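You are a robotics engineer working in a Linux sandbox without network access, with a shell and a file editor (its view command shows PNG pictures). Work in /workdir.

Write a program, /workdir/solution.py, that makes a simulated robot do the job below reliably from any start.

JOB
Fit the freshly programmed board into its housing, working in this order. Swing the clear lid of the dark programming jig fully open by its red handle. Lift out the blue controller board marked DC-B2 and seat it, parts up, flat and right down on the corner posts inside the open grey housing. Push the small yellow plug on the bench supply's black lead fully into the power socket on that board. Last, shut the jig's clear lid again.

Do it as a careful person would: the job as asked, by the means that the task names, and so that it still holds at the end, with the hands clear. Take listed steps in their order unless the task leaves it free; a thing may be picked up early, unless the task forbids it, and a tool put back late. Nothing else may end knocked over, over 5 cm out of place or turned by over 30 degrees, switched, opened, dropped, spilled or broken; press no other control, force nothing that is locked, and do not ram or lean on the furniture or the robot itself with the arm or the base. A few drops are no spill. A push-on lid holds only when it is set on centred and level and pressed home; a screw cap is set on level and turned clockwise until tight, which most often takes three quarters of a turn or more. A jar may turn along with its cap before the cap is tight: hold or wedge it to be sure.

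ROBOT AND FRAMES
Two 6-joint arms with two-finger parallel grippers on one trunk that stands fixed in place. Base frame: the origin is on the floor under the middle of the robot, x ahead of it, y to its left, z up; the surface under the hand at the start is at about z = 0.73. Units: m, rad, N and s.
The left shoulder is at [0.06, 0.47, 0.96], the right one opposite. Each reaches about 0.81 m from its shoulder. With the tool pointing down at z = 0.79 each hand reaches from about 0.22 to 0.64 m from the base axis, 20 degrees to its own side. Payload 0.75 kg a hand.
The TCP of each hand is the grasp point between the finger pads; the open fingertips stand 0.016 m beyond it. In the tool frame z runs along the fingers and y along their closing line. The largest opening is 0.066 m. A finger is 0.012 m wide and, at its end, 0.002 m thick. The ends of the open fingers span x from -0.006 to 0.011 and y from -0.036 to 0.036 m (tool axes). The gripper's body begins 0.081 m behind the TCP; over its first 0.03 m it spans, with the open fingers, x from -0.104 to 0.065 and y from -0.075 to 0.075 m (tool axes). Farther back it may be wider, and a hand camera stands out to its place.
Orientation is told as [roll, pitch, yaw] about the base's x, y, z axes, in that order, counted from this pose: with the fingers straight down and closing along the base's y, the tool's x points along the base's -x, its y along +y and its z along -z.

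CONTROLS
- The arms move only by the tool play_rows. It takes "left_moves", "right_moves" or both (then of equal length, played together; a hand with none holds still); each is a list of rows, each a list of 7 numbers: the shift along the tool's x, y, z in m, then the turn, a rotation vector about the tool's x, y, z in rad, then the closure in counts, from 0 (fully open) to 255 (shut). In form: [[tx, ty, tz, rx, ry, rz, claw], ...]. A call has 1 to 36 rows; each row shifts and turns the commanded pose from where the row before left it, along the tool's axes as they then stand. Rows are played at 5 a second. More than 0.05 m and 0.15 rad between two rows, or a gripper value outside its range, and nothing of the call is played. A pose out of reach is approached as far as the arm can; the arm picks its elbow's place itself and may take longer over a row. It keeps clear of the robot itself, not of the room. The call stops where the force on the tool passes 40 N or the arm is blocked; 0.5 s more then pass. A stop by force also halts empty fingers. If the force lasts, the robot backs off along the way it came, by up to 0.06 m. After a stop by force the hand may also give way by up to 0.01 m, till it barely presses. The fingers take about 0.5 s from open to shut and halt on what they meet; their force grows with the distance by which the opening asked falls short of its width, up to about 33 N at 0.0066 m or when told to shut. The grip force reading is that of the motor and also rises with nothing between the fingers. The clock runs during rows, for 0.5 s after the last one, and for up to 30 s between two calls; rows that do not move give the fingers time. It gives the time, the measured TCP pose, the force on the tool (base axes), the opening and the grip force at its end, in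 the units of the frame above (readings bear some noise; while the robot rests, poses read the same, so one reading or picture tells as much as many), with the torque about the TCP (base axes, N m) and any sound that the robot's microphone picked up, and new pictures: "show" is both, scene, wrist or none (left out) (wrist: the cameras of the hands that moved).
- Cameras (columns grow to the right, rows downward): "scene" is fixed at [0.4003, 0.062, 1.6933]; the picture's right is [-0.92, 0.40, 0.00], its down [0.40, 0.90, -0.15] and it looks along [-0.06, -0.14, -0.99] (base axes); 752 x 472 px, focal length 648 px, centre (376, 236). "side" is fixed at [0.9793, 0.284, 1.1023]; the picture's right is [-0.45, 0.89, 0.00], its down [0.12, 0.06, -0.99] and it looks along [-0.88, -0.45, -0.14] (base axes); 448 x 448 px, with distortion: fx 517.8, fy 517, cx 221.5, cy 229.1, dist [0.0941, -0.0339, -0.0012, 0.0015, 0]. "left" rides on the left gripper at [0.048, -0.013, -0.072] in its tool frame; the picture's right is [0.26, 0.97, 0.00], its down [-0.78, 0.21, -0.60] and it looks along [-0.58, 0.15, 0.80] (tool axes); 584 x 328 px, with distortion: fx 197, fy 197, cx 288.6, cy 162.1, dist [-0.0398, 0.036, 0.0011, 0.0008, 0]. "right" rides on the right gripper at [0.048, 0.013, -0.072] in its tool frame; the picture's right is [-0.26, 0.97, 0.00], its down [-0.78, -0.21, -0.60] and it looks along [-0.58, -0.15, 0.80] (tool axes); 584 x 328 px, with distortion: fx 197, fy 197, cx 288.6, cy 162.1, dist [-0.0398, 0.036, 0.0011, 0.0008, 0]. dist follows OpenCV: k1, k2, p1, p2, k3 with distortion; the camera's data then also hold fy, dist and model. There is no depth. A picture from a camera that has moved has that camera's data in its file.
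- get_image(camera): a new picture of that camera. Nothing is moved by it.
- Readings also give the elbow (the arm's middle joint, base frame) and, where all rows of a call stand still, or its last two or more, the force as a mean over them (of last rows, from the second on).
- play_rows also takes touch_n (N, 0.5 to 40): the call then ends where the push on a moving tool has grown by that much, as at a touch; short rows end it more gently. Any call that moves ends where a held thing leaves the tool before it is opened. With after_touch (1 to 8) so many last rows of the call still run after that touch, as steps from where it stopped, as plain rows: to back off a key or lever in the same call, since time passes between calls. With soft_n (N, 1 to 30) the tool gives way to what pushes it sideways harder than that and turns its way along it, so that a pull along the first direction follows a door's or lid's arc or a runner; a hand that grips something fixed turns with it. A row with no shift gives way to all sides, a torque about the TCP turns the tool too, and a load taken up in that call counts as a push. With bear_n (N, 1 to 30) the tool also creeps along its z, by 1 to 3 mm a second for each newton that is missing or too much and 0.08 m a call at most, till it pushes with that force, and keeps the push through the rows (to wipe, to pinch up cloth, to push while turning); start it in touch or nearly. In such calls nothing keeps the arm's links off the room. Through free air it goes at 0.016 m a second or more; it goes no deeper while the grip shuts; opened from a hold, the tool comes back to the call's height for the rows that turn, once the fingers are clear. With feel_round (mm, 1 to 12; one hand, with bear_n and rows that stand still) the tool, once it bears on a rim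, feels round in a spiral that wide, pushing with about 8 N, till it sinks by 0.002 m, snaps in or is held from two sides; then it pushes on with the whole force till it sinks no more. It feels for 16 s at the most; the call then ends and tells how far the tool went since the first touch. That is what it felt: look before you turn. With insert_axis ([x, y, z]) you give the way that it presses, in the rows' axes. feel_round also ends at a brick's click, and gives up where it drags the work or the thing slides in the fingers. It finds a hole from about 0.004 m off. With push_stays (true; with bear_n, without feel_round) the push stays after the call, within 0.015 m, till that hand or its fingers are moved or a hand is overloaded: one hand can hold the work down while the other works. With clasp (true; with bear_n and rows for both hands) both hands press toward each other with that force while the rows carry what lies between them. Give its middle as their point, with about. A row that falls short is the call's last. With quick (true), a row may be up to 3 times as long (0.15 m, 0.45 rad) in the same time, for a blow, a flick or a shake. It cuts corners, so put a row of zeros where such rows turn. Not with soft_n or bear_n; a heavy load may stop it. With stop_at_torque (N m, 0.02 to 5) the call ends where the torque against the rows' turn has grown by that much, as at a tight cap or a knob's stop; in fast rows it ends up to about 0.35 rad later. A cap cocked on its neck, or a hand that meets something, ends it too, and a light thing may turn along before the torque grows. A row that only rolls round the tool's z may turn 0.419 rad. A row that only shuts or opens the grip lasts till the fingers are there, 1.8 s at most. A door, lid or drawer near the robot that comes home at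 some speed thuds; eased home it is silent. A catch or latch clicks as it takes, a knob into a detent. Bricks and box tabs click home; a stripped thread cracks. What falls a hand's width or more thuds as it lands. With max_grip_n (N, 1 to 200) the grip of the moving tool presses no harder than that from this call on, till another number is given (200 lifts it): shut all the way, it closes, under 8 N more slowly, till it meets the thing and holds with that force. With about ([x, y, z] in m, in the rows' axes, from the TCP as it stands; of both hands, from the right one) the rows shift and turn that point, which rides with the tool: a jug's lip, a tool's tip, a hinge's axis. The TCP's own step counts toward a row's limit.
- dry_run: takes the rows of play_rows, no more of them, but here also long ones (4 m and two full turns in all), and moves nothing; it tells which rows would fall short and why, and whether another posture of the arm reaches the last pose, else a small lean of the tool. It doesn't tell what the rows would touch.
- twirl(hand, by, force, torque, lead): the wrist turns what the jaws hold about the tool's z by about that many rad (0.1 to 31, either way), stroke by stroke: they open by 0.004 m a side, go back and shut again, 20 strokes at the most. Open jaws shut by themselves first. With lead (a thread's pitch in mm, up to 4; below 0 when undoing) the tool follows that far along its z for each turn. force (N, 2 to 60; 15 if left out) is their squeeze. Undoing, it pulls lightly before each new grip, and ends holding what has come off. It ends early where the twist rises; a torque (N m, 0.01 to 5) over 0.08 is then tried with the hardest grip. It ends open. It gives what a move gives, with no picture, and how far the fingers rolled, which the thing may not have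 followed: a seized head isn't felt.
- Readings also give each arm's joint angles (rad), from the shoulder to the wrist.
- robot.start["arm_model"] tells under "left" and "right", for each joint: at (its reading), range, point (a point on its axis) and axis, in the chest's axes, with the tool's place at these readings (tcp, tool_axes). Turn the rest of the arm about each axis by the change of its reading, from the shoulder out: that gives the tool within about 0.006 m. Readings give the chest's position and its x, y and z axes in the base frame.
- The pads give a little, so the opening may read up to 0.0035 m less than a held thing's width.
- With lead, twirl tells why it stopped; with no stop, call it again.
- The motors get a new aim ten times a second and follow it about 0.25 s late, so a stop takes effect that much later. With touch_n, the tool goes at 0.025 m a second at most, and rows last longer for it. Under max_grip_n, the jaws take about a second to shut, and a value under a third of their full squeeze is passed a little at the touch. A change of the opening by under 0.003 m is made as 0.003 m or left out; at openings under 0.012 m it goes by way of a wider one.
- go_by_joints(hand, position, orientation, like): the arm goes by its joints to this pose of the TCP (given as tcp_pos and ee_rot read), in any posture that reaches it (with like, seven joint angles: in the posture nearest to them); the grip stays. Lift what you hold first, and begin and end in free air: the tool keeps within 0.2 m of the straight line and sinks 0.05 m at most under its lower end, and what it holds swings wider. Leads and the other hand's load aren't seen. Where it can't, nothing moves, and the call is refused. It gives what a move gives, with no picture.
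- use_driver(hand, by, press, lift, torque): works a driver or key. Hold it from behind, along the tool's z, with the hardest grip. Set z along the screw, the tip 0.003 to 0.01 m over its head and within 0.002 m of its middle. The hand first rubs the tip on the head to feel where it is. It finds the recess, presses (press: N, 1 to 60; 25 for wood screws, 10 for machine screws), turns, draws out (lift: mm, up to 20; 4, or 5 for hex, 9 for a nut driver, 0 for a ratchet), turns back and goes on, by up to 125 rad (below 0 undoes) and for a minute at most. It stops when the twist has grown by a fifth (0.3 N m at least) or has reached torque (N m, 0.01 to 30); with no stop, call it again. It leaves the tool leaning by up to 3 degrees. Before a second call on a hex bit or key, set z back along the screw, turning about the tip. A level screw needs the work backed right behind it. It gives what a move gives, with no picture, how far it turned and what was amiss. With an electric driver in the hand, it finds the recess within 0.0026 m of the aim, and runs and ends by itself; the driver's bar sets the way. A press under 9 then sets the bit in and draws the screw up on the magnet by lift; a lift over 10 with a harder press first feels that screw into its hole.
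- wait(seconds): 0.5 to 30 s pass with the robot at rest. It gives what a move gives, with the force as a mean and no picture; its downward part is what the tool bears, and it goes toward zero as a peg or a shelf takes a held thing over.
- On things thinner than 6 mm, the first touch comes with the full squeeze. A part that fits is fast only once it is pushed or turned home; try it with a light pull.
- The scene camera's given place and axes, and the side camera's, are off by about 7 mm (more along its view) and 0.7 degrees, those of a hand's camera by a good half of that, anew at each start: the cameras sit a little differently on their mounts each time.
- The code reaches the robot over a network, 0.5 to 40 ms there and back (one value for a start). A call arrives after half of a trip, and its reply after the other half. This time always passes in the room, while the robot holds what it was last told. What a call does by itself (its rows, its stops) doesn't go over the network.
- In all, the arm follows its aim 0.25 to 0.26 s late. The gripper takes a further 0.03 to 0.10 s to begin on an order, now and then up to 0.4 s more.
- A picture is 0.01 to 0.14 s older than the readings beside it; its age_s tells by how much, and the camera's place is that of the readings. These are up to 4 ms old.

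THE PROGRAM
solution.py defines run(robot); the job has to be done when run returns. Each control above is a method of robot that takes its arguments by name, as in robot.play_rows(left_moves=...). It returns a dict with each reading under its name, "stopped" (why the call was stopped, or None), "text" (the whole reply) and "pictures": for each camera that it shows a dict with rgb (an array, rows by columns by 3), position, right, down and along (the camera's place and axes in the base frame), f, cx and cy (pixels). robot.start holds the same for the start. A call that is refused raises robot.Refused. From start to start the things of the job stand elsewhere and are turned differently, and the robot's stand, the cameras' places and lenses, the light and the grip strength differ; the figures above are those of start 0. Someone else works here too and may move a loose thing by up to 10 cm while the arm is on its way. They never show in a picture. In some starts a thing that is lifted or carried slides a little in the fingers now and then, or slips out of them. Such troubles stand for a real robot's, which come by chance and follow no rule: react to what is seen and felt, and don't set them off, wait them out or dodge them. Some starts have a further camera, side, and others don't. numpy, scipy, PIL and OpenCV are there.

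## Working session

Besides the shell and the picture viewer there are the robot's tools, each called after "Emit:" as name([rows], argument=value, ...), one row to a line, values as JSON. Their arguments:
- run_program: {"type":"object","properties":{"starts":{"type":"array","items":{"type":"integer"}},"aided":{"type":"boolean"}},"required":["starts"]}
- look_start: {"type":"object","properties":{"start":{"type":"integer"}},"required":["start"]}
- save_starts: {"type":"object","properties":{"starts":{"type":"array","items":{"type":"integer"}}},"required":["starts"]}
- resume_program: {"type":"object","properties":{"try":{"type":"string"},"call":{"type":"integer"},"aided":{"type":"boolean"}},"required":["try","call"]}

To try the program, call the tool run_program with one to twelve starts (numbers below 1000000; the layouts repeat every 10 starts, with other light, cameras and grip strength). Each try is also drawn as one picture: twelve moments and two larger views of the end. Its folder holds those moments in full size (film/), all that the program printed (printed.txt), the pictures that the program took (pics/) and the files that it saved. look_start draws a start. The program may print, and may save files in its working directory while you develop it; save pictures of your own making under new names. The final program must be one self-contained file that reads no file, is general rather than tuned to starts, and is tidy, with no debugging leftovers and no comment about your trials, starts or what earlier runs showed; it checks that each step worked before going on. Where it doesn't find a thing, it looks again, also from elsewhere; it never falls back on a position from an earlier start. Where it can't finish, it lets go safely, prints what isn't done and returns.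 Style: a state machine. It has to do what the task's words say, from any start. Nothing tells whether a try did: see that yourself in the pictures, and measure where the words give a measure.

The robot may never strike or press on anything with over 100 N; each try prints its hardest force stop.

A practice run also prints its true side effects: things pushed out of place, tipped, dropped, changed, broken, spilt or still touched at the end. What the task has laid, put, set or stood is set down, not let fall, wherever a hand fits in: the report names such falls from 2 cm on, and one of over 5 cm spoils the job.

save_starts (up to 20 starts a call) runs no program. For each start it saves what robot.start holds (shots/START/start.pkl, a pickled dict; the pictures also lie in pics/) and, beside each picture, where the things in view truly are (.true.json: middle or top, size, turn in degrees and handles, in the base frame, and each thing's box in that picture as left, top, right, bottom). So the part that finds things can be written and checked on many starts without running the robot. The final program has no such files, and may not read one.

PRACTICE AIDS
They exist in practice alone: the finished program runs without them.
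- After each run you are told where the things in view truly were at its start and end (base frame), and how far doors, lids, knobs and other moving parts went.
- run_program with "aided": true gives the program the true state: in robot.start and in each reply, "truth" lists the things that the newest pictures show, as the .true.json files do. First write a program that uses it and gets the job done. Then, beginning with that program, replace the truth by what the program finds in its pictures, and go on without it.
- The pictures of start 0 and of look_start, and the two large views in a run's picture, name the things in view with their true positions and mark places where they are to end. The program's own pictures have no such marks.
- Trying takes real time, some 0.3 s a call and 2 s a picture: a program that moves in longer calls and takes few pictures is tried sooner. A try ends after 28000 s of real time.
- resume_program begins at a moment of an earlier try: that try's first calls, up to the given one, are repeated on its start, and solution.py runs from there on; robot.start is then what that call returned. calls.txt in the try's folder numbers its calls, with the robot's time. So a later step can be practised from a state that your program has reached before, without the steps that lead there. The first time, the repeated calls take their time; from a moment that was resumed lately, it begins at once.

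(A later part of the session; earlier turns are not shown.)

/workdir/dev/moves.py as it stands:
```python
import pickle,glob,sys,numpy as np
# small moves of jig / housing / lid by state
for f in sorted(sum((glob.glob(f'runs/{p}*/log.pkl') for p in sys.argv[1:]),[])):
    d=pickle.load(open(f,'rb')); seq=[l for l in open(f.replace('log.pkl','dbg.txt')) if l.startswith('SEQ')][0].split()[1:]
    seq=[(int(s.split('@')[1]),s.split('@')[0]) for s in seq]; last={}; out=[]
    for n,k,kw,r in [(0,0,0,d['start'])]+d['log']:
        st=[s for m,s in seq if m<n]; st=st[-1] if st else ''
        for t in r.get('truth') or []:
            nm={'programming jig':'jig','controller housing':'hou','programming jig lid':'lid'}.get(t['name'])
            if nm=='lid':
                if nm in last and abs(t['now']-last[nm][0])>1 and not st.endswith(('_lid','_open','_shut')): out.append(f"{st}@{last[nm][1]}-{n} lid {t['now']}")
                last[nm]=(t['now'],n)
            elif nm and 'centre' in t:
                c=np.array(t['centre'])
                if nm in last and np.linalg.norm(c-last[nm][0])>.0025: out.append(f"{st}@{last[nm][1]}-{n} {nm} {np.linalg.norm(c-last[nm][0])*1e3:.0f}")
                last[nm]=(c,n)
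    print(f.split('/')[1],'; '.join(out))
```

```bash
cd /workdir && cat src/20_vision.py
```

```text
# ---------------------------------------------------------------- pictures

class View:
    """One picture with its lens and the camera's pose in the room."""

    def __init__(self, picture):
        self.rgb = np.asarray(picture["rgb"], np.float32)
        axes = np.array([picture["right"], picture["down"], picture["along"]], float).T
        self.pose = pose(square(axes), picture["position"])
        self.focal = np.array([picture["f"], picture.get("fy", picture["f"])], float)
        self.centre = np.array([picture["cx"], picture["cy"]], float)
        self.dist = np.array(picture.get("dist", np.zeros(5)), float)
        self.free = np.ones(self.rgb.shape[:2], np.float32)
        self.free[:2] = self.free[-2:] = self.free[:, :2] = self.free[:, -2:] = 0

    def project(self, points):
        """Pixels of points that are given in the camera's frame."""
        points = np.asarray(points, float)
        x, y = np.moveaxis(np.clip(points[..., :2] / np.maximum(points[..., 2:], 1e-4), -4, 4), -1, 0)
        k1, k2, p1, p2, k3 = self.dist
        r = np.minimum(x * x + y * y, 3.5)
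        gain = 1 + r * (k1 + r * (k2 + r * k3))
        bent = [x * gain + 2 * p1 * x * y + p2 * (r + 2 * x * x),
                y * gain + 2 * p2 * x * y + p1 * (r + 2 * y * y)]
        return np.stack(bent, -1) * self.focal + self.centre

    def ray(self, pixels):
        """Directions in the room in which these pixels look."""
        pixels = np.asarray(pixels, float)
        flat = (pixels - self.centre) / self.focal
        for _ in range(20):
            rays = np.concatenate([flat, np.ones(flat.shape[:-1] + (1,))], -1)
            flat = flat + 0.7 * (pixels - self.project(rays)) / self.focal
        return unit(rays) @ self.pose[:3, :3].T

    def pixels(self, points):
        """Pixels of points that are given in the room's frame."""
        return self.project(carry(inverse(self.pose), points))

    def meet(self, pixel, height):
        """The point at a height that a pixel looks at."""
        ray = self.ray(pixel)
        return self.pose[:3, 3] + ray * (height - self.pose[2, 3]) / min(ray[2], -0.02)

    def logs(self, blur=0.8):
        return np.log(cv2.GaussianBlur(self.rgb, (0, 0), blur) + 12)

    def cover(self, corners, margin=2):
        """Marks the hull of these points in the room as hiding what lies behind it."""
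        hull = cv2.convexHull(np.round(self.pixels(corners)).astype(np.int32))
        cv2.fillPoly(self.free, [hull], 0)
        cv2.polylines(self.free, [hull], True, 0, 2 * margin + 1)


def sample(image, pixels):
    """Values of an image at pixels of any array shape."""
    flat = np.asarray(pixels, np.float32).reshape(-1, 2)
    table = np.pad(flat, ((0, -len(flat) % 512), (0, 0))).reshape(-1, 512, 2)
    values = cv2.remap(image, table, None, cv2.INTER_LINEAR, borderMode=cv2.BORDER_REPLICATE)
    return values.reshape((-1,) + image.shape[2:])[:len(flat)].reshape(pixels.shape[:-1] + image.shape[2:])


class Shape:
    """A thing as the colour edges that it shows and the boxes that may hide them."""

    def __init__(self, spacing=0.003):
        self.spacing, self.rows, self.boxes, self.outline = spacing, [], [], []

    def edge(self, a, b, inward, tone, face=(0, 0, 0), width=0.0, outline=False):
        """Toward `inward` the colour changes by `tone`.

        With a width it is a stripe of that tone, or a round rod if it has no `inward`.
        """
        a, b = np.array(a, float), np.array(b, float)
        n = max(2, int(round(np.linalg.norm(b - a) / self.spacing)))
        for share in (np.arange(n) + 0.5) / n:
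            self.rows.append([*(a + share * (b - a)), *unit(b - a), *inward, *face, *tone, width])
        if outline:
            self.outline.append((a, b, np.array(inward, float), np.array(tone, float)))

    def rectangle(self, xs, ys, z, tone, trim=0.001, walls=False, sides="lrbf", **options):
        (x0, x1), (y0, y1) = xs, ys
        edges = {"l": ((x0, y0 + trim, z), (x0, y1 - trim, z), EX),
                 "r": ((x1, y0 + trim, z), (x1, y1 - trim, z), -EX),
                 "b": ((x0 + trim, y0, z), (x1 - trim, y0, z), EY),
                 "f": ((x0 + trim, y1, z), (x1 - trim, y1, z), -EY)}
        for a, b, inward in (edges[side] for side in sides):
            if walls:
                self.edge(a, b, inward + walls * UP, tone, -walls * inward, **options)
            else:
                self.edge(a, b, inward, tone, UP, **options)

    def box(self, xs, ys, zs):
        self.boxes.append(np.array([xs, ys, zs], float).T)

    def add(self, other, lift, gain=1.0):
        """Takes in another shape, raised by `lift`, whose colours show `gain` times weaker."""
        rise = UP * lift
        self.rows += [[*(row[:3] + rise), *row[3:12], *(gain * np.array(row[12:15])), row[15]] for row in other.rows]
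        self.outline += [(a + rise, b + rise, inward, gain * tone) for a, b, inward, tone in other.outline]
        self.boxes += [box + rise for box in other.boxes]
        return self

    def visible(self, view, M):
        """The rows that the camera sees with the shape at M in its frame."""
        rows = np.array(self.rows)
        sight = inverse(M)[:3, 3] - rows[:, :3]
        facing = np.sum(unit(sight) * rows[:, 9:12], 1)
        seen = (facing > 0.03) | ~rows[:, 9:12].any(1)
        for box in self.boxes:
            ends = (box[:, None] - rows[:, :3]) / np.where(abs(sight) < 1e-9, 1e-9, sight)
            enter, leave = ends.min(0).max(1), ends.max(0).min(1)
            seen &= (leave - np.maximum(enter, 0)) * np.linalg.norm(sight, axis=1) < 0.0007
        points = carry(M, rows[:, :3])
        return rows[seen & (points[:, 2] > 0.01) & (sample(view.free, view.project(points)) > 0.99)]


def edge_profiles(view, rows, M, reach):
    """How well each edge point matches the picture at offsets across the edge."""
    def seen_at(offset):
        return view.project(carry(M, rows[:, :3] + offset))

    pixels = seen_at(0)
    along = unit(seen_at(1e-4 * rows[:, 3:6]) - pixels)
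    across = along[:, ::-1] * [1, -1]
    rod = unit(np.cross(rows[:, 3:6], inverse(M)[:3, 3] - rows[:, :3]))
    inward = np.where(rows[:, 6:9].any(1, keepdims=True), rows[:, 6:9], rod)
    scale = np.sum((seen_at(1e-4 * inward) - pixels) * across, 1) / 1e-4
    across = across * np.where(scale < 0, -1, 1)[:, None]
    steps = np.arange(-reach - 13, reach + 14)
    line = pixels[:, None] + steps[:, None] * across[:, None]
    colours = sum(sample(view.rgb, line + k * along[:, None]) for k in (-1.2, 0, 1.2)) / 3
    mean = ndimage.gaussian_filter1d(colours, 4.0, 1) + 12
    change = 4 * ndimage.gaussian_filter1d(colours, 1.1, 1, order=1)
    stripe = np.clip(np.round(0.3 * rows[:, 15] * abs(scale)), 1, 7) * (rows[:, 15] > 0)
    for size in np.unique(stripe[stripe > 0]):
        bend = ndimage.gaussian_filter1d(colours[stripe == size], size + 0.2, 1, order=2, truncate=6)
        change[stripe == size] = -3 * (size + 0.2) ** 2 * bend
    match = np.einsum("nsc,nc->ns", change / mean, rows[:, 12:15]) * (sample(view.free, line) > 0.99)
    return pixels, across, match[:, 12:-12]


def edge_matches(view, shape, T, reach):
    """For each visible edge point: its place, the nearest matching edge and that one's strength."""
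    M = inverse(view.pose) @ T
    rows = shape.visible(view, M)
    if len(rows) < 4:
        return None
    pixels, across, match = edge_profiles(view, rows, M, reach)
    offsets = np.arange(-reach, reach + 1)
    left, middle, right = match[:, :-2], match[:, 1:-1], match[:, 2:]
    merit = np.tanh(0.5 * middle) * ((middle >= left) & (middle > right)) * np.exp(-0.3 * (offsets / reach) ** 2)
    best = np.arange(len(rows)), merit.argmax(1)
    bend = np.maximum(2 * middle[best] - left[best] - right[best], 1e-6)
    found = offsets[best[1]] + np.clip(0.5 * (right[best] - left[best]) / bend, -0.5, 0.5)
    strength = np.clip(1.5 * middle[best] - 0.5, 0, 1) * (merit[best] > 0)

    def misses(trial):
        seen = view.project(carry(inverse(view.pose) @ trial, rows[:, :3]))
        return found - np.sum((seen - pixels) * across, 1)

    return misses, strength


def track(views, shape, T, spread, reaches=(10, 6, 4, 3, 2), prior=None):
    """Fits the shape's pose to the edges in the pictures.

    `spread` gives the expected shift and turn from the prior, along the shape's own axes.
    Returns the pose and the share of the visible edge points that match.
    """
    prior = T if prior is None else prior
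    firm = 1 / np.asarray(spread, float) ** 2
    for reach in reaches:
        matches = [match for view in views if (match := edge_matches(view, shape, T, reach))]
        if not matches:
            return T, 0.0
        strength = np.concatenate([weights for _, weights in matches])
        for _ in range(3):
            miss, *nudged = (np.concatenate([misses(T @ pose(turn(e[3:]), e[:3])) for misses, _ in matches])
                             for e in 1e-5 * np.eye(7, 6, -1))
            J = (miss - np.array(nudged)).T / 1e-5
            weight = strength / (1 + (miss / (0.3 * reach)) ** 2) ** 2 / (0.5 + 0.3 * reach) ** 2
            off = inverse(T) @ prior
            pull = np.r_[off[:3, 3], turn_vector(off[:3, :3])]
            step = np.linalg.solve(J.T * weight @ J + np.diag(firm), J.T @ (weight * miss) + firm * pull)
            T = T @ pose(turn(step[3:]), step[:3])
    return T, float(np.sum(strength * np.exp(-0.5 * (miss / 1.2) ** 2)) / max(len(miss), 30))


def search(view, shape, middle, reach, yaws, keep=5, cell=0.0025):
    """Level poses around `middle` at which the shape's outline best matches the picture."""
    size = max(np.abs(np.r_[a[:2], b[:2]]).max() for a, b, _, _ in shape.outline)
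    inner, border = int(reach / cell), int(size / cell) + 2
    axis = np.arange(-inner - border, inner + border + 1) * cell
    plane = grid(axis, axis, [0]).reshape(len(axis), -1, 3)
    logs, found = view.logs(), []
    for yaw in yaws:
        frame = level(middle, yaw)
        total, length, planes = 0.0, 0, {}
        for a, b, inward, tone in shape.outline:
            if a[2] not in planes:
                pixels = view.pixels(carry(frame, plane + UP * a[2]))
                planes[a[2]] = sample(logs, pixels), sample(view.free, pixels) > 0.99
            colours, free = planes[a[2]]
            k = int(abs(inward[1]) > abs(inward[0]))
            tones = colours @ tone.astype(np.float32) * np.float32(np.sign(inward[k]))
            change = np.clip(np.roll(tones, -1, k) - np.roll(tones, 1, k), 0, 1)
            change *= np.roll(free, -1, k) & np.roll(free, 1, k)
            n = max(1, int(np.linalg.norm(b - a) / cell))
            change = ndimage.uniform_filter1d(ndimage.maximum_filter1d(change, 2, k), n, 1 - k)
            i, j = border + np.round((a + b)[:2] / 2 / cell).astype(int)
            total = total + n * change[i:i + 2 * inner + 1, j:j + 2 * inner + 1]
            length += n
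        total = ndimage.gaussian_filter(total / length, 0.7)
        peaks = np.argwhere(total == ndimage.maximum_filter(total, 9))
        for i, j in peaks[np.argsort(-total[tuple(peaks.T)])[:keep]]:
            found.append((total[i, j], level(carry(frame, [(i - inner) * cell, (j - inner) * cell, 0]), yaw)))
    best = []
    for _, T in sorted(found, key=lambda item: -item[0]):
        if len(best) < keep and all(np.linalg.norm(T[:3, 3] - B[:3, 3]) > 0.012
                                    or abs(wrap(yaw_of(T) - yaw_of(B))) > 12 * DEG for B in best):
            best.append(T)
    return best


def find(view, shape, guess, reach, turns, spread, least):
    """The best match of a shape near a guess, also turned by these degrees, or None."""
    best, match = track([view], shape, guess, spread, (14, 10, 6, 4, 3, 2))
    if match < 0.75:
        cell, bar = 0.0025 if reach < 0.08 else 0.004, match + 0.1 * (match >= least)
        for T in search(view, shape, guess[:3, 3], reach, yaw_of(guess) + np.array(turns) * DEG, cell=cell):
            T, score = track([view], shape, T, spread, (8, 5, 4, 3, 2))
            if score > max(match, bar):
                best, match = T, score
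    return best if match >= least else None


def reddest(view, choices):
    """Which of several sets of points lies on red best, and how red it is."""
    red = np.clip(view.logs(1.5) @ np.float32([1, -1.3, 0.3]) - 0.25, 0, 0.7) * view.free
    redness = sample(red, view.pixels(choices)).mean(1)
    return redness.argmax(), redness.max()


def yellow_spots(view, height):
    """Places at a height that show a small patch of a deeper yellow than the bench's."""
    logs = view.logs(0.9)
    red, yellow = logs[..., 0] - logs[..., 1], logs[..., 1] - logs[..., 2]
    deep = yellow > np.percentile(yellow[view.free > 0], 90) + 0.2
    deep &= (red < 0.6 * yellow) & (red > 0.05 * yellow) & (view.free > 0)
    labels, count = ndimage.label(ndimage.binary_dilation(deep, iterations=2))
    spots = []
    for label in range(1, count + 1):
        pixels = np.argwhere(deep & (labels == label))[:, ::-1]
        place = view.meet(pixels.mean(0), height)
        sight = carry(inverse(view.pose), place)
        area = len(pixels) * sight[2] ** 3 / np.linalg.norm(sight) / view.focal.prod()
        if 12e-6 < area < 650e-6:
            spots.append(place)
    return spots


def darkness(view, place):
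    """A function of offsets from a place: 1 where the view shows a thin dark line, about half that on
    other dark things and behind the fingers, 0 on the bench."""
    light = view.logs(0.6).mean(2)
    slack = 0.004 * view.focal[0]
    width = slack / np.linalg.norm(place - view.pose[:3, 3])
    bench = np.percentile(sample(light, view.pixels(place + grid(*[np.linspace(-0.07, 0.07, 15)] * 2, [0]))), 75)
    dark = np.clip((bench - light - 0.3) / 0.6, 0, 1)
    thin = np.clip((ndimage.grey_closing(light, int(2 * width) | 1) - light) / 0.6, 0, 1)
    image = ndimage.maximum_filter(np.where(view.free > 0, 0.5 * dark * (1 + thin), 0.4), int(2 * slack) | 1)
    image = cv2.GaussianBlur(image.astype(np.float32), (0, 0), max(0.3 * width, slack))
    return lambda offsets: sample(image, view.pixels(place + offsets))


def trace_line(looks, start, way, floor):
    """The smooth line from a point on that stays darkest in all looks, as offsets 3 mm apart."""
    bends = grid(*[[-0.25, 0, 0.25]] * 3)
    lines, ways, scores = start[None, None], way[None], np.zeros(1)
    for _ in range(40):
        new = unit(ways[:, None] + bends)
        ends = lines[:, -1:] + 0.003 * new
        total = scores[:, None] + np.mean([np.log(0.1 + look(ends)) for look in looks], 0)
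        total -= 2 * np.sum((new - ways[:, None]) ** 2, 2) + 10 * (ends[..., 2] < floor)
        order = np.argsort(-total, axis=None)
        cells = np.concatenate([ends / 0.0015, new / 0.3], 2).reshape(-1, 6)[order].round()
        best = np.unravel_index(order[np.sort(np.unique(cells, axis=0, return_index=True)[1])[:300]], total.shape)
        lines, ways, scores = np.concatenate([lines[best[0]], ends[best][:, None]], 1), new[best], total[best]
    return lines[0]
```

```bash
cd /workdir && cat src/30_models.py; cat dev/build.sh; cat dev/tail.py; cat dev/exp.py | head -60; cat dev/s.sh
```

```text
# ---------------------------------------------------------------- what the things look like

LIGHTER = np.array([1.0, 1.0, 1.0]) / 3
BLUER = np.array([-0.75, -0.25, 1.0])
GREENER = np.array([-0.4, 1.0, -0.6])
REDDER = np.array([1.0, -0.8, -0.2])
YELLOWER = np.array([0.2, 0.8, -1.0])

# The board's frame lies on its top face: x toward the socket's end, y toward the lettering.
SOCKET = np.array([0.030, -0.002, 0.0105])
# The jig's frame lies on the table under the board: x along the hinge, y toward the handle.
JIG_TOP, NEST = 0.0705, 0.089
HINGE = np.array([0.0, -0.0806, 0.112])
HANDLE = np.array([0.0, 0.056, 0.1425])
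LID_OPEN = 95
# The middle line of the handle's arch, from the middle of its bar.
ARCH = np.array([(x, 0, np.interp(abs(x), [0, 0.012, 0.022, 0.030, 0.035, 0.0395],
                                  [0, -0.0005, -0.002, -0.0053, -0.0115, -0.0275]))
                 for x in (-0.039, -0.037, -0.035, -0.03, -0.022, -0.012, 0, 0.012, 0.022, 0.03, 0.035, 0.037, 0.039)])
# The housing's frame lies on the table under its middle, x along its length.
RIM, SEAT = 0.032, 0.013
# The plug's frame lies on its axis where it is pinched, z toward the lead; its body as (z, radius).
PLUG_PROFILE = [(-0.021, 0.0048), (-0.019, 0.0065), (0.005, 0.0065), (0.015, 0.0039)]
FOOT, TAIL = -0.021 * UP, 0.015 * UP
# How high the foot stands over the socket when they first touch, and how far the pads draw the plug as they shut.
TOUCH_GAP, DRAWN_IN = 0.0012, np.array([-0.0017, 0, 0.0024])

# Boxes that the hands keep clear of, as ranges along x, y and z of the thing's frame.
JIG_SOLIDS = [((-0.1, 0.1), (-0.1, 0.1), (0, JIG_TOP)), ((-0.095, 0.095), (-0.095, -0.07), (0, 0.118)),
              ((-0.078, -0.065), (0.054, 0.066), (0, 0.108)), ((0.065, 0.078), (0.054, 0.066), (0, 0.108))]
LID_SOLIDS = [((-0.08, 0.08), (-0.08, 0.07), (0.107, 0.116)), ((-0.055, 0.055), (-0.04, 0.04), (0.09, 0.116)),
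              ((-0.045, 0.045), (0.05, 0.062), (0.11, 0.148))]
WALLS = [((-0.065, -0.0618), (-0.05, 0.05), (0, RIM)), ((0.0618, 0.065), (-0.05, 0.05), (0, RIM)),
         ((-0.065, 0.065), (-0.05, -0.0468), (0, RIM)), ((-0.065, 0.065), (0.0468, 0.05), (0, RIM))]
BOARD_CORNERS = grid([-0.05, 0.05], [-0.035, 0.035], [-0.002, 0])


def lid_pose(jig, angle):
    """Where the frame of the shut lid, which is that of the jig, has got to at an angle in degrees."""
    return jig @ swing(HINGE, EX * angle * DEG)


def resting_plugs(place):
    """The plug's poses on the bench at a place: standing, then lying with its x axis up in each direction."""
    lying = [level([*place[:2], TABLE + 0.0065], yaw * DEG) @ swing(np.zeros(3), -EY * np.pi / 2)
             for yaw in range(0, 360, 30)]
    return [level([*place[:2], TABLE - FOOT[2]], 0)] + lying


def stands(plug):
    return plug[2, 2] > 0.9


def finger_points(points, side, opening):
    return np.asarray(points, float) * [1, side, 1] + EY * side * opening / 2


def finger_shape(opening):
    """The outline of the fingertips in the tool's frame."""
    shape = Shape(0.0012)
    near, far = np.array([0.008, 0.0007, 0.016]), np.array([-0.001, 0, 0.015])
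    for side in (-1, 1):
        for a, b, inward in ((near, near + 0.03 * np.array([0.22, 0.40, -1]), (-1, -1, -1)),
                             (far, far + 0.03 * np.array([-0.37, 0.10, -1]), (1, 1, 0)),
                             (near, far, (0, 1, -1))):
            shape.edge(*finger_points([a, b], side, opening), finger_points(inward, side, 0), -5 * LIGHTER)
    return shape


def finger_hulls(opening):
    """Convex pieces that together hold the fingers, in the tool's frame."""
    blade = [(0.008, 0, 0.016), (0.008, 0.001, 0.016), (-0.001, 0, 0.015),
             (0.021, 0.025, -0.045), (0.021, 0.005, -0.045), (-0.024, 0.005, -0.045), (-0.024, 0.025, -0.045)]
    root = [(0.020, 0.005, -0.040), (0.020, 0.030, -0.038), (0.020, 0.041, -0.046), (0.015, 0.045, -0.07),
            (0.015, 0.005, -0.07), (-0.024, 0.005, -0.045), (-0.024, 0.045, -0.07), (-0.024, 0.005, -0.07)]
    return [finger_points(piece, side, opening) for side in (-1, 1) for piece in (blade, root)]


def finger_cloud(openings):
    """Points on the outside of the fingers at these openings, in the tool's frame."""
    blade = [(x0 + share * x1, 0.001 + 0.024 * share, 0.016 - 0.061 * share)
             for share in np.linspace(0, 1, 9) for x0, x1 in ((0.008, 0.013), (0.0035, -0.005), (-0.001, -0.023))]
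    return np.vstack([finger_points(blade, side, opening) for side in (-1, 1) for opening in openings])


def finger_gap(points, opening):
    """How far points in the tool's frame stay from the fingers as these come in along themselves."""
    x, y, back = points[:, 0], abs(points[:, 1]) - opening / 2, 0.016 - points[:, 2]
    out = np.array([-back, x - 0.008 - 0.22 * back, -x - 0.001 - 0.37 * back, -y, y - 0.001 - 0.4 * back])
    return np.linalg.norm(np.maximum(out, 0), axis=0) + np.minimum(out.max(0), 0)


# Points on the gripper's body and camera, in the tool's frame.
GRIPPER_CLOUD = np.vstack([grid([-0.025, 0.025], np.linspace(-0.075, 0.075, 9), [-0.081, -0.111]),
                           grid([-0.104, -0.08, -0.055], np.linspace(-0.03, 0.03, 4), [-0.081, -0.111]),
                           grid([0.045, 0.065], np.linspace(-0.035, 0.035, 4), [-0.075, -0.105])])


def block(shape, xs, ys, zs, tone):
    """A box of one tone: its foot where a wall faces the camera, its top edge elsewhere."""
    shape.rectangle(xs, ys, zs[0], tone, walls=1)
    shape.rectangle(xs, ys, zs[1], tone, walls=-1)
    shape.box(xs, ys, zs)


def board_shape(socket=True):
    shape = Shape(0.002)
    for z, walls in ((-0.0016, 1), (0, -1)):
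        shape.rectangle((-0.05, 0.05), (-0.035, 0.035), z, 3 * BLUER, 0.002, walls, "lrf", outline=not z)
    shape.edge((-0.034, -0.0255, 0), (0.034, -0.0255, 0), UP - EY, 3 * GREENER, EY)
    shape.rectangle((-0.035, 0.035), (-0.0335, -0.0255), 0.0098, 4 * GREENER, outline=True, sides="lrb")
    shape.edge((-0.034, -0.0255, 0.0098), (0.034, -0.0255, 0.0098), -EY, 4 * LIGHTER, UP, outline=True)
    shape.box((-0.035, 0.035), (-0.0335, -0.0255), (0, 0.0098))
    if socket:
        shape.spacing = 0.0012
        x, y, z = SOCKET
        block(shape, (x - 0.0065, x + 0.0065), (y - 0.0065, y + 0.0065), (0, z), -2 * BLUER - 2 * LIGHTER)
        for angle in np.arange(8) * np.pi / 4:
            out, side = turn(UP * angle)[:, :2].T
            shape.edge(SOCKET + 0.0045 * out - 0.001 * side, SOCKET + 0.0045 * out + 0.001 * side,
                       -out, 2 * LIGHTER, UP)
    return shape


def guides(shape, z, tone):
    """The tops of the four angles that hold the board's corners."""
    for x in (-1, 1):
        for y in (-1, 1):
            shape.edge((0.054 * x, 0.026 * y, z), (0.054 * x, 0.040 * y, z), EX, tone, UP, 0.004)
            shape.edge((0.041 * x, 0.0393 * y, z), (0.055 * x, 0.0393 * y, z), EY, tone, UP, 0.004)


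class HandleShape(Shape):
    """The red arch as a string of beads, whose outline depends on the view."""

    RADIUS = 0.0048

    def __init__(self):
        super().__init__()
        self.beads = np.vstack([np.linspace(a, b, int(np.linalg.norm(b - a) / 0.0015) + 1, endpoint=False)
                                for a, b in zip(ARCH, ARCH[1:])])

    def visible(self, view, M):
        eye, angles = inverse(M)[:3, 3], np.arange(24)[:, None, None] * np.pi / 12
        sight = unit(self.beads - eye)
        side = unit(np.cross(sight, EY))
        out = np.cos(angles) * side + np.sin(angles) * np.cross(sight, side)
        points, along = (self.beads + self.RADIUS * out).reshape(-1, 3), np.cross(sight, out).reshape(-1, 3)
        gaps = np.linalg.norm(np.cross(unit(points - eye)[:, None], self.beads - eye), axis=2)
        rim = (gaps.min(1) > 0.99 * self.RADIUS) & (points[:, 2] > ARCH[0, 2] + 0.003)
        self.rows = [[*point, *tangent, *-normal, 0, 0, 0, *(2 * REDDER), 0]
                     for point, tangent, normal in zip(points[rim], along[rim], out.reshape(-1, 3)[rim])]
        return super().visible(view, M)


def jig_shape(shut):
    shape = Shape(0.005)
    xs, ys = (-0.099, 0.099), (-0.099, 0.0795)
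    shape.rectangle((-0.095, 0.095), (-0.094, 0.075), 0.005, 3 * BLUER, 0.006, 1, "lrb")
    shape.rectangle(xs, ys, JIG_TOP, 2.5 * BLUER, 0.006, -1, "lrb", outline=True)
    shape.rectangle(xs, ys, JIG_TOP, 2 * BLUER - LIGHTER, 0.006, 0, "f", outline=True)
    shape.box(xs, ys, (0.02, JIG_TOP))
    shape.spacing = 0.003
    for x in (-0.0715, 0.0715):
        shape.rectangle((x - 0.006, x + 0.006), (0.054, 0.066), 0.1075, 4 * LIGHTER)
    guides(shape, 0.093, 4 * LIGHTER)
    if shut:
        shape.add(board_shape(socket=False), NEST, 2.2)
        shape.edge(HANDLE - 0.03 * EX, HANDLE + 0.03 * EX, (0, 0, 0), 1.5 * REDDER, width=0.01)
        for side in (-1, 1):
            shape.outline += 2 * [(HANDLE + [-0.04, 0.005 * side, 0], HANDLE + [0.04, 0.005 * side, 0],
                                   -side * EY, 2 * REDDER)]
    return shape


def housing_shape(empty):
    shape = Shape(0.003)
    xs, ys = (-0.065, 0.065), (-0.05, 0.05)
    shape.rectangle(xs, ys, 0.0025, 3 * BLUER, 0.003, 1, outline=True)
    shape.rectangle(xs, ys, RIM, 3 * BLUER, 0.003, -1, outline=True)
    shape.rectangle((-0.0618, 0.0618), (-0.0468, 0.0468), RIM, -4 * LIGHTER, 0.003, outline=True)
    guides(shape, 0.0168, 6 * LIGHTER)
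    if empty:
        shape.rectangle((-0.0383, 0.0383), (-0.022, 0.022), 0.0106, 6 * LIGHTER, 0.002)
    for wall in WALLS:
        shape.box(*wall)
    return shape


def seated_shape():
    """The board as far as the housing's walls let it be seen."""
    shape = board_shape()
    for xs, ys, _ in WALLS:
        shape.box(xs, ys, (-SEAT, RIM - SEAT + 0.002))
    return shape


class PlugShape(Shape):
    """The plug's round yellow body, whose outline depends on the view."""

    def __init__(self):
        super().__init__(0.0012)
        angles = np.arange(16) * np.pi / 8
        self.skin = np.array([(r * np.cos(a), r * np.sin(a), z) for z, r in PLUG_PROFILE for a in angles])

    def visible(self, view, M):
        seen = carry(M, self.skin)
        flat = (seen[:, :2] / np.maximum(seen[:, 2:], 1e-3)).astype(np.float32)
        corners = self.skin[cv2.convexHull(flat, returnPoints=False).ravel()]
        self.rows = []
        for a, b in zip(corners, np.roll(corners, 1, 0)):
            self.edge(a, b, unit(self.skin.mean(0) - (a + b) / 2), 3 * YELLOWER)
        return super().visible(view, M)
#!/bin/bash
# build.sh final | build.sh '{"stop":..., "resume":...}'
cd /workdir
if [ "$1" = final ]; then cat src/*.py > solution.py; else
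cat src/*.py dev/exp.py dev/tail.py > solution.py
python3 - "$1" <<'P'
import json,sys
c=dict(log=True,states="start survey open_lid check_open find_board take_board seat_board refind_housing put_board_back check_board find_plug study_plug stand_plug put_plug_back take_plug aim_plug feel_socket refind_socket push_plug check_plug shut_lid check_shut finish give_up exp exp2".split()); c.update(json.loads(sys.argv[1] or '{}')); json.dump(c,open('dev/cfg.json','w'))
P
fi
python3 -m py_compile solution.py

# ================= dev harness
import pickle, os, time, traceback, json
np.set_printoptions(precision=1,suppress=True,linewidth=200)
exec(open('/workdir/dev/draw.py').read())
def tilt_of(T): return np.arccos(np.clip(T[2, 2], -1, 1))
_F=open('dbg.txt','w'); _S=dict(n=0,truth={},pics=0,t0=time.time())
def dbg(*a): print(*a,file=_F,flush=True)
class _Rob:
    def __init__(s,r): s.r=r; s.start=r.start; s.Refused=r.Refused; s.log=[]; s.up(r.start)
    def up(s,r):
        for t in r.get('truth') or []:
            if 'centre' in t: _S['truth'][t['name']]=t
    def __getattr__(s,k):
        def f(**kw):
            r=getattr(s.r,k)(**kw); _S['n']+=1; s.up(r); s.log.append((_S['n'],k,kw,r))
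            ex=[(x,r[x]) for x in r if not x.startswith(('left','right','chest','stopped','text','clock','truth','pictures','stops so','taken'))]
            if r.get('stopped') or ex: dbg('  !',_S['n'],k,r.get('stopped'),ex)
            if k=='get_image' and r.get('truth'): dbg('   T',_tr(r['truth']))
            return r
        return f
def _tr(T):
    o=[]
    for t in T:
        n={'programming jig lid':'lid','controller board':'brd','controller housing':'hou','supply lead plug':'plg','programming jig':'jig'}.get(t['name'])
        if n=='lid': o.append(f"lid {t['now']}")
        elif n and 'centre' in t: o.append(f"{n} {','.join(str(int(round(1e3*c))) for c in t['centre'])} y{t['yaw']:.0f} t{t['tilt']}")
    return ' | '.join(sorted(o))
def _jig(T): return f"{T[:3,3]*1e3} y{yaw_of(T)/DEG:.1f} t{tilt_of(T)/DEG:.1f}"
_follow=Hand.follow
def _f(s,poses,force=None,**k):
    free=force is None; r=_follow(s,poses,force,**k); d=poses[-1][:3,3]-s.place; a=np.linalg.norm(turn_vector(poses[-1][:3,:3]@s.pose[:3,:3].T))
    dbg(_S['n'],s.name[0],'at',s.place*1e3,'miss',d*1e3,f'{a/DEG:.1f}','' if free else f'F{np.array(force,float)} read {np.array(s.reply[s.name+"_wrist_force"])}',f'w{s.opening*1e3:.1f}','' if free else f's{np.linalg.norm(s.read[:3,3]-.2*s.read[:3,2]-s.chain.shoulder):.3f}'); return r
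Hand.follow=_f
_grip=Hand.grip
def _g(s,*a,**k): r=_grip(s,*a,**k); dbg(_S['n'],s.name[0],'grip',a,f'w{s.opening*1e3:.1f}',s.reply[s.name+'_grip_force']); return r
Hand.grip=_g
_agree=Hand.agree
def _a(s,*a,**k): r=_agree(s,*a,**k); dbg('   agree',s.name[0],_jig(r),'twist',turn_vector(s.twist)/DEG,'shift',s.shift*1e3); return r
Hand.agree=_a
_VI=View.__init__; _views=[]
def _vi(s,p): _VI(s,p); s.n=_S['n']; s.fits={}; _views.append(s)
View.__init__=_vi
_track=track
def track(views,shape,*a,**k):
    T,m=_track(views,shape,*a,**k)
    for v in views:
        if m>=v.fits.get(id(shape),(0,0,-1))[2] or len(views)>1: v.fits[id(shape)]=(shape,inverse(v.pose)@T,m,v.free.copy()>0)
    return T,m
def _flush():
    os.makedirs('ov',exist_ok=True)
    for v in _views:
        try: save(f'ov/{v.n:03d}.jpg',overlay(v,[(f[0],f[1],f[3]) for f in v.fits.values()],1.5,text=f'{v.n} '+' '.join(f'{f[2]:.2f}' for f in v.fits.values())))
        except Exception as e: dbg('ov',e)
    dbg('scores',*[f'{v.n}:'+'/'.join(f'{f[2]:.2f}' for f in v.fits.values()) for v in _views if v.fits]); _views.clear()
def run(robot):
    rob=_Rob(robot); cfg=json.load(open('/workdir/dev/cfg.json')); state=cfg.get('state') or 'start'
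    if cfg.get('resume'):
        job,state,_S['n']=pickle.load(open(cfg['resume'],'rb')); old=job; rob.start=dict(old['start'],**robot.start); job=Job(rob)
        for h,d in zip(job.hands,old['hands']): h.__dict__.update(d)
        job.__dict__.update({k:(job.hands[v[1]] if isinstance(v,tuple) and v[:1]==('hand',) else v) for k,v in old['job'].items()}); state=cfg.get('state') or state
    else: job=Job(rob)
    _e=job.easiest
    def _ez(c,t):
        t0=time.time(); r=_e(c,t); dbg('   choice',r and [getattr(x,'name',x) for x in r],r and f'{t(*r):.2f}',f'{time.time()-t0:.1f}s'); return r
    job.easiest=_ez
    def wrap_(name):
        f=getattr(job,name)
        def g():
            keep={k:(('hand',job.hands.index(v)) if isinstance(v,Hand) else v) for k,v in job.__dict__.items() if k not in('robot','hands','shapes','overview') and not callable(v) and not isinstance(v,View)}
            pickle.dump((dict(start={k:v for k,v in rob.start.items() if k!='pictures'},job=keep,hands=[{k:v for k,v in h.__dict__.items() if k not in('robot','chain','other')} for h in job.hands]),name,_S['n']),open(f'st_{_S["n"]}_{name}.pkl','wb'))
            dbg('==',name,_S['n'],f'lid {job.lid:.0f}'); _S.setdefault('seq',[]).append(f"{name}@{_S['n']}")
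            if name==cfg.get('stop'): raise KeyboardInterrupt
            return f()
        setattr(job,name,g)
    for name in cfg['states']:
        if hasattr(job,name): wrap_(name)
    try: job.run(state)
    except KeyboardInterrupt: pass
    except Exception: dbg(traceback.format_exc()); print(traceback.format_exc()[-500:])
    try:
        rob.get_image(camera='scene'); T=_S['truth']; b,p,h=(T[k] for k in('controller board','supply lead plug','controller housing'))
        B=level(np.array(b['centre']),(b['yaw']+180)*DEG); H=level(np.array(h['centre']),h['yaw']*DEG)
        dbg('END board',carry(inverse(H),b['centre'])*1e3,'t',b['tilt'],'plug',(carry(inverse(B),p['centre'])-[.03,-.002,0])*1e3,'t',p['tilt'],'done',job.done,f"{time.time()-_S['t0']:.0f}s")
    except Exception as e: dbg('END ?',e)
    dbg('SEQ',*_S.get('seq',[])); _flush()
    if cfg.get('log'): pickle.dump(dict(start=robot.start,log=rob.log),open('log.pkl','wb'))

_wp = Job.watch_plug
def _wp2(s, *a):
    r = _wp(s, *a); T = _S['truth']
    try:
        b = T['controller board']; B = level(np.array(b['centre']) - UP * .004, (b['yaw'] + 180) * DEG); P = inverse(s.seat()) @ s.hand.pose @ s.held
        e = P[:3, :3].T @ (carry(P, [0, 0, -.003]) - carry(inverse(B), T['supply lead plug']['centre']))
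        dbg('   plugerr', e * 1e3, 'foot', (carry(P, FOOT) - SOCKET) * 1e3, f"tilt {tilt_of(P)/DEG:.0f}/{T['supply lead plug']['tilt']} held", (inverse(s.pinched) @ s.held)[:3, 3] * 1e3)
    except Exception as ex: dbg('   plugerr', ex)
    return r
Job.watch_plug = _wp2
_sh = Job.sits_home
def _sh2(offs):
    o = np.mean(offs, 0); dbg('   sits', o.mean(0) * 1e3, f'zmax {o[:,2].max()*1e3:.1f} xymax {abs(o[:,:2]).max()*1e3:.1f}', len(offs)); return _sh(offs)
Job.sits_home = staticmethod(_sh2)

def _exp_lid(s):
    s.park(*s.hands); return "shut_lid"
Job.exp = _exp_lid
_co = Job.check_open
def _co2(s):
    r = _co(s)
    return "shut_lid" if r == "take_board" and json.load(open('/workdir/dev/cfg.json')).get('lidonly') else r
Job.check_open = _co2


_gh = Job.grip_handle
def _gh2(s, *a):
    if json.load(open('/workdir/dev/cfg.json')).get('holdonly'): raise KeyboardInterrupt
    return _gh(s, *a)
Job.grip_handle = _gh2
#!/bin/bash
# s.sh prefix : summary of all runs with that number
for d in /workdir/runs/$1_*; do echo "## $(basename $d)"; grep '^SEQ' $d/dbg.txt | sed 's/SEQ start@0 survey@0 //; s/_lid/L/g; s/_board/B/g; s/_plug/P/g; s/check/ck/g'; grep '^END\|Error' $d/dbg.txt | sed 's/  */ /g'; grep '^  !' $d/dbg.txt | sed "s/  ! //; s/play_rows //; s/None \[('heard', //; s/)\]//; s/stopped in row [0-9]* //; s/; the commanded.*//; s/the force on the tool passed its limit at //; s/(the readings.*//" | tr '\n' ';' | cut -c1-400; echo; done
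```

```bash
cd /workdir && dev/build.sh && echo ok
```

```text
ok
```

Emit:
run_program(starts=[80,85,83], aided=true)

```text
start 80: the program ran to its end; ended at 296 s after 150 calls; force stops 0; side effects: none; picture: runs/030_start80/film.png
truly, at the start (base frame, m): programming jig lid middle [0.487, 0.036, 0.843], turned to -0.0 degrees (shut 0.0, open 95.0); controller board middle [0.484, 0.039, 0.823], turned -135.0 degrees; controller housing top [0.375, -0.12, 0.741], turned -135.0 degrees; supply lead plug middle [0.441, -0.17, 0.748], turned -67.0 degrees; programming jig power button middle [0.367, 0.038, 0.758], slid to -0.0 (shut 0.0, open 0.002); firmware dial middle [0.396, 0.078, 0.76], turned to 0.0 degrees (shut 0.0, open 90.0); controller housing middle [0.375, -0.12, 0.746], turned -135.0 degrees; jig test key middle [0.45, 0.121, 0.75], slid to -0.0 (shut 0.0, open 0.002); programming jig middle [0.491, 0.032, 0.788], turned -135.0 degrees; jig program key middle [0.477, 0.148, 0.75], slid to -0.0 (shut 0.0, open 0.002); housing cover middle [0.12, -0.262, 0.734], turned -135.0 degrees; memory chip middle [0.365, -0.314, 0.734], turned -138.0 degrees; memory chip middle [0.333, -0.346, 0.734], turned -135.0 degrees; programming jig cord middle [0.537, -0.094, 0.746]; programming jig plug middle [0.558, -0.163, 0.751], turned -135.0 degrees; memory chip middle [0.301, -0.378, 0.734], turned -132.0 degrees
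truly, at the end (base frame, m): programming jig lid middle [0.487, 0.038, 0.843], turned to -0.0 degrees (shut 0.0, open 95.0); controller board middle [0.375, -0.119, 0.747], turned -136.0 degrees; controller housing top [0.375, -0.119, 0.741], turned -135.0 degrees; supply lead plug middle [0.398, -0.1, 0.772], turned -89.0 degrees; memory chip middle [0.301, -0.378, 0.734], turned -132.0 degrees; memory chip middle [0.333, -0.346, 0.734], turned -135.0 degrees; memory chip middle [0.365, -0.314, 0.734], turned -138.0 degrees; lithium cell middle [0.218, -0.464, 0.739], turned -133.0 degrees; lithium cell middle [0.183, -0.428, 0.739], turned -131.0 degrees; lithium cell middle [0.25, -0.496, 0.739], turned -135.0 degrees; chip erase key middle [0.448, -0.479, 0.762], slid to -0.0 (shut 0.0, open 0.002); terminal screwdriver middle [0.409, -0.381, 0.738], turned -140.0 degrees; chip write key middle [0.473, -0.453, 0.762], slid to -0.0 (shut 0.0, open 0.002); charger start key middle [0.358, -0.569, 0.76], slid to -0.0 (shut 0.0, open 0.002); chip socket lever middle [0.51, -0.547, 0.814], turned to 85.0 degrees (shut 0.0, open 85.0); charger storage key middle [0.322, -0.604, 0.76], slid to -0.0 (shut 0.0, open 0.002)
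truly, parts that move: programming jig lid turns from 0 (shut) to 95 (open) degrees: -0 at the start, -0 to 92.2 on the way, -0 at the end; programming jig power button slides from 0 (shut) to 2 (open) mm: -0 at the start, -0 to -0 on the way, -0 at the end; firmware dial turns from 0 (shut) to 90 (open) degrees: 0 at the start, 0 to 0 on the way, 0 at the end; jig test key slides from 0 (shut) to 2 (open) mm: -0 at the start, -0 to -0 on the way, -0 at the end; jig program key slides from 0 (shut) to 2 (open) mm: -0 at the start, -0 to -0 on the way, -0 at the end; chip erase key slides from 0 (shut) to 2 (open) mm: -0 at the start, -0 to -0 on the way, -0 at the end; chip write key slides from 0 (shut) to 2 (open) mm: -0 at the start, -0 to -0 on the way, -0 at the end; chip socket lever turns from 0 (shut) to 85 (open) degrees: 85 at the start, 85 to 85 on the way, 85 at the end

start 85: the program ran to its end; ended at 342 s after 163 calls; force stops 0; side effects: none; picture: runs/030_start85/film.png
truly, at the start (base frame, m): programming jig lid middle [0.522, 0.072, 0.843], turned to -0.0 degrees (shut 0.0, open 95.0); controller board middle [0.52, 0.074, 0.823], turned -135.0 degrees; controller housing top [0.41, -0.085, 0.741], turned -135.0 degrees; supply lead plug middle [0.624, -0.174, 0.748], turned 128.0 degrees; firmware dial middle [0.431, 0.114, 0.76], turned to 0.0 degrees (shut 0.0, open 90.0); programming jig power button middle [0.403, 0.074, 0.758], slid to -0.0 (shut 0.0, open 0.002); controller housing middle [0.41, -0.085, 0.746], turned -135.0 degrees; jig test key middle [0.485, 0.157, 0.75], slid to -0.0 (shut 0.0, open 0.002); jig program key middle [0.512, 0.184, 0.75], slid to -0.0 (shut 0.0, open 0.002); programming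 jig middle [0.527, 0.067, 0.788], turned -135.0 degrees; housing cover middle [0.156, -0.226, 0.734], turned -135.0 degrees; memory chip middle [0.4, -0.279, 0.734], turned -138.0 degrees; memory chip middle [0.368, -0.31, 0.734], turned -135.0 degrees; memory chip middle [0.337, -0.342, 0.734], turned -132.0 degrees
truly, at the end (base frame, m): programming jig lid middle [0.581, 0.013, 0.918], turned to 95.0 degrees (shut 0.0, open 95.0); controller board middle [0.409, -0.085, 0.747], turned -136.0 degrees; controller housing top [0.41, -0.084, 0.741], turned -135.0 degrees; supply lead plug middle [0.423, -0.078, 0.761], turned 153.0 degrees; memory chip middle [0.337, -0.342, 0.734], turned -132.0 degrees; lithium cell middle [0.254, -0.428, 0.739], turned -133.0 degrees; memory chip middle [0.368, -0.31, 0.734], turned -135.0 degrees; lithium cell middle [0.286, -0.46, 0.739], turned -135.0 degrees; lithium cell middle [0.219, -0.393, 0.739], turned -131.0 degrees; chip erase key middle [0.483, -0.443, 0.762], slid to -0.0 (shut 0.0, open 0.002); memory chip middle [0.4, -0.279, 0.734], turned -138.0 degrees; charger start key middle [0.393, -0.533, 0.76], slid to -0.0 (shut 0.0, open 0.002); chip write key middle [0.508, -0.418, 0.762], slid to -0.0 (shut 0.0, open 0.002); terminal screwdriver middle [0.444, -0.345, 0.738], turned -140.0 degrees; chip socket lever middle [0.546, -0.512, 0.814], turned to 85.0 degrees (shut 0.0, open 85.0); charger storage key middle [0.358, -0.568, 0.76], slid to -0.0 (shut 0.0, open 0.002)
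truly, parts that move: programming jig lid turns from 0 (shut) to 95 (open) degrees: -0 at the start, -0 to 95 on the way, 95 at the end; firmware dial turns from 0 (shut) to 90 (open) degrees: 0 at the start, 0 to 0 on the way, 0 at the end; programming jig power button slides from 0 (shut) to 2 (open) mm: -0 at the start, -0 to -0 on the way, -0 at the end; jig test key slides from 0 (shut) to 2 (open) mm: -0 at the start, -0 to -0 on the way, -0 at the end; jig program key slides from 0 (shut) to 2 (open) mm: -0 at the start, -0 to -0 on the way, -0 at the end; chip erase key slides from 0 (shut) to 2 (open) mm: -0 at the start, -0 to -0 on the way, -0 at the end; charger start key slides from 0 (shut) to 2 (open) mm: -0 at the start, -0 to -0 on the way, -0 at the end; chip write key slides from 0 (shut) to 2 (open) mm: -0 at the start, -0 to -0 on the way, -0 at the end
Not done: plug the supply lead in; shut the jig's lid

start 83: the program ran to its end; ended at 331 s after 171 calls; force stops 0; side effects: none; picture: runs/030_start83/film.png
truly, at the start (base frame, m): programming jig lid middle [0.452, 0.001, 0.843], turned to -0.0 degrees (shut 0.0, open 95.0); controller board middle [0.449, 0.004, 0.823], turned -135.0 degrees; controller housing top [0.339, -0.156, 0.741], turned -135.0 degrees; supply lead plug middle [0.44, -0.271, 0.748], turned -122.0 degrees; controller housing middle [0.339, -0.156, 0.746], turned -135.0 degrees; firmware dial middle [0.36, 0.043, 0.76], turned to 0.0 degrees (shut 0.0, open 90.0); programming jig power button middle [0.332, 0.003, 0.758], slid to -0.0 (shut 0.0, open 0.002); memory chip middle [0.33, -0.349, 0.734], turned -138.0 degrees; jig test key middle [0.415, 0.086, 0.75], slid to -0.0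 (shut 0.0, open 0.002); programming jig middle [0.456, -0.004, 0.788], turned -135.0 degrees; programming jig plug middle [0.523, -0.198, 0.751], turned -135.0 degrees; memory chip middle [0.298, -0.381, 0.734], turned -135.0 degrees; jig program key middle [0.442, 0.113, 0.75], slid to -0.0 (shut 0.0, open 0.002); programming jig cord middle [0.501, -0.129, 0.746]; terminal screwdriver middle [0.373, -0.416, 0.738], turned -140.0 degrees; memory chip middle [0.266, -0.413, 0.734], turned -132.0 degrees
truly, at the end (base frame, m): programming jig lid middle [0.451, 0.002, 0.843], turned to -0.0 degrees (shut 0.0, open 95.0); controller board middle [0.343, -0.151, 0.747], turned -136.0 degrees; controller housing top [0.344, -0.152, 0.741], turned -136.0 degrees; supply lead plug middle [0.365, -0.131, 0.772], turned 177.0 degrees; memory chip middle [0.298, -0.381, 0.734], turned -135.0 degrees; memory chip middle [0.33, -0.349, 0.734], turned -138.0 degrees; memory chip middle [0.266, -0.413, 0.734], turned -132.0 degrees; terminal screwdriver middle [0.373, -0.416, 0.738], turned -140.0 degrees; chip write key middle [0.438, -0.489, 0.762], slid to -0.0 (shut 0.0, open 0.002); chip erase key middle [0.412, -0.514, 0.762], slid to -0.0 (shut 0.0, open 0.002); chip socket lever middle [0.475, -0.583, 0.814], turned to 85.0 degrees (shut 0.0, open 85.0); chip socket jaw middle [0.467, -0.552, 0.77], slid to 0.0034 (shut 0.0, open 0.003); lithium cell middle [0.183, -0.499, 0.739], turned -133.0 degrees; lithium cell middle [0.215, -0.531, 0.739], turned -135.0 degrees; charger start key middle [0.322, -0.604, 0.76], slid to -0.0 (shut 0.0, open 0.002); lithium cell middle [0.148, -0.464, 0.739], turned -131.0 degrees
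truly, parts that move: programming jig lid turns from 0 (shut) to 95 (open) degrees: -0 at the start, -0 to 95 on the way, -0 at the end; firmware dial turns from 0 (shut) to 90 (open) degrees: 0 at the start, 0 to 0 on the way, 0 at the end; programming jig power button slides from 0 (shut) to 2 (open) mm: -0 at the start, -0 to -0 on the way, -0 at the end; jig test key slides from 0 (shut) to 2 (open) mm: -0 at the start, -0 to -0 on the way, -0 at the end; jig program key slides from 0 (shut) to 2 (open) mm: -0 at the start, -0 to -0 on the way, -0 at the end; chip write key slides from 0 (shut) to 2 (open) mm: -0 at the start, -0 to -0 on the way, -0 at the end; chip erase key slides from 0 (shut) to 2 (open) mm: -0 at the start, -0 to -0 on the way, -0 at the end; chip socket lever turns from 0 (shut) to 85 (open) degrees: 85 at the start, 85 to 85 on the way, 85 at the end
```

```bash
cd /workdir && dev/s.sh 030; cat dev/d.sh; python3 dev/moves.py 030
```

```text
## 030_start80
openL@4 ck_open@40 takeB@46 seatB@61 ckB@80 findP@85 studyP@87 takeP@93 aimP@104 feel_socket@114 pushP@114 ckP@119 shutL@124 ck_shut@146 finish@149
END board [0. 0. 1.] t 0 plug [-0.3 -0.3 25. ] t 0 done 4 523s
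115 'snap';143 'click';

## 030_start83
openL@4 ck_open@39 takeB@45 seatB@58 ckB@78 findP@83 studyP@85 takeP@91 aimP@102 feel_socket@113 pushP@113 aimP@122 feel_socket@130 pushP@130 ckP@138 shutL@143 ck_shut@167 finish@170
END board [ 0. -1.4 1. ] t 0 plug [-0.3 1.1 25. ] t 0 done 4 647s
134 'snap';164 'click';

## 030_start85
openL@4 ck_open@40 takeB@46 seatB@59 ckB@84 findP@89 studyP@91 takeP@97 aimP@111 feel_socket@125 aimP@126 feel_socket@137 pushP@137 ckP@144 findP@149 studyP@151 standP@157 give_up@157 finish@160
END board [1.4 0. 1. ] t 0 plug [-15.1 -2.7 14. ] t 104 done 2 723s
140 'snap';143 'pop';

#!/bin/bash
# d.sh run [from-regex] [to-regex] [cols] : short dbg
sed -n "/${2:-.}/,/${3:-^scores}/p" /workdir/runs/$1/dbg.txt | sed 's/np.float64//g; s/\[ */[/g; s/  */ /g; s/-0\. /0 /g; s/\([0-9]\)\. /\1 /g; s/\([0-9]\)\.\]/\1]/g' | awk '/^ T /{n=split(substr($0,4),a," \\| "); o=""; for(i=1;i<=n;i++){k=substr(a[i],1,3); if(L[k]!=a[i]){o=o" | "a[i]; L[k]=a[i]}}; if(o!="")print " T"o; next} /grip \(0.066,\)/{next} {print}' | cut -c1-${4:-130}
030_start80 
030_start83 aim_plug@129-130 hou 6
030_start85 
```

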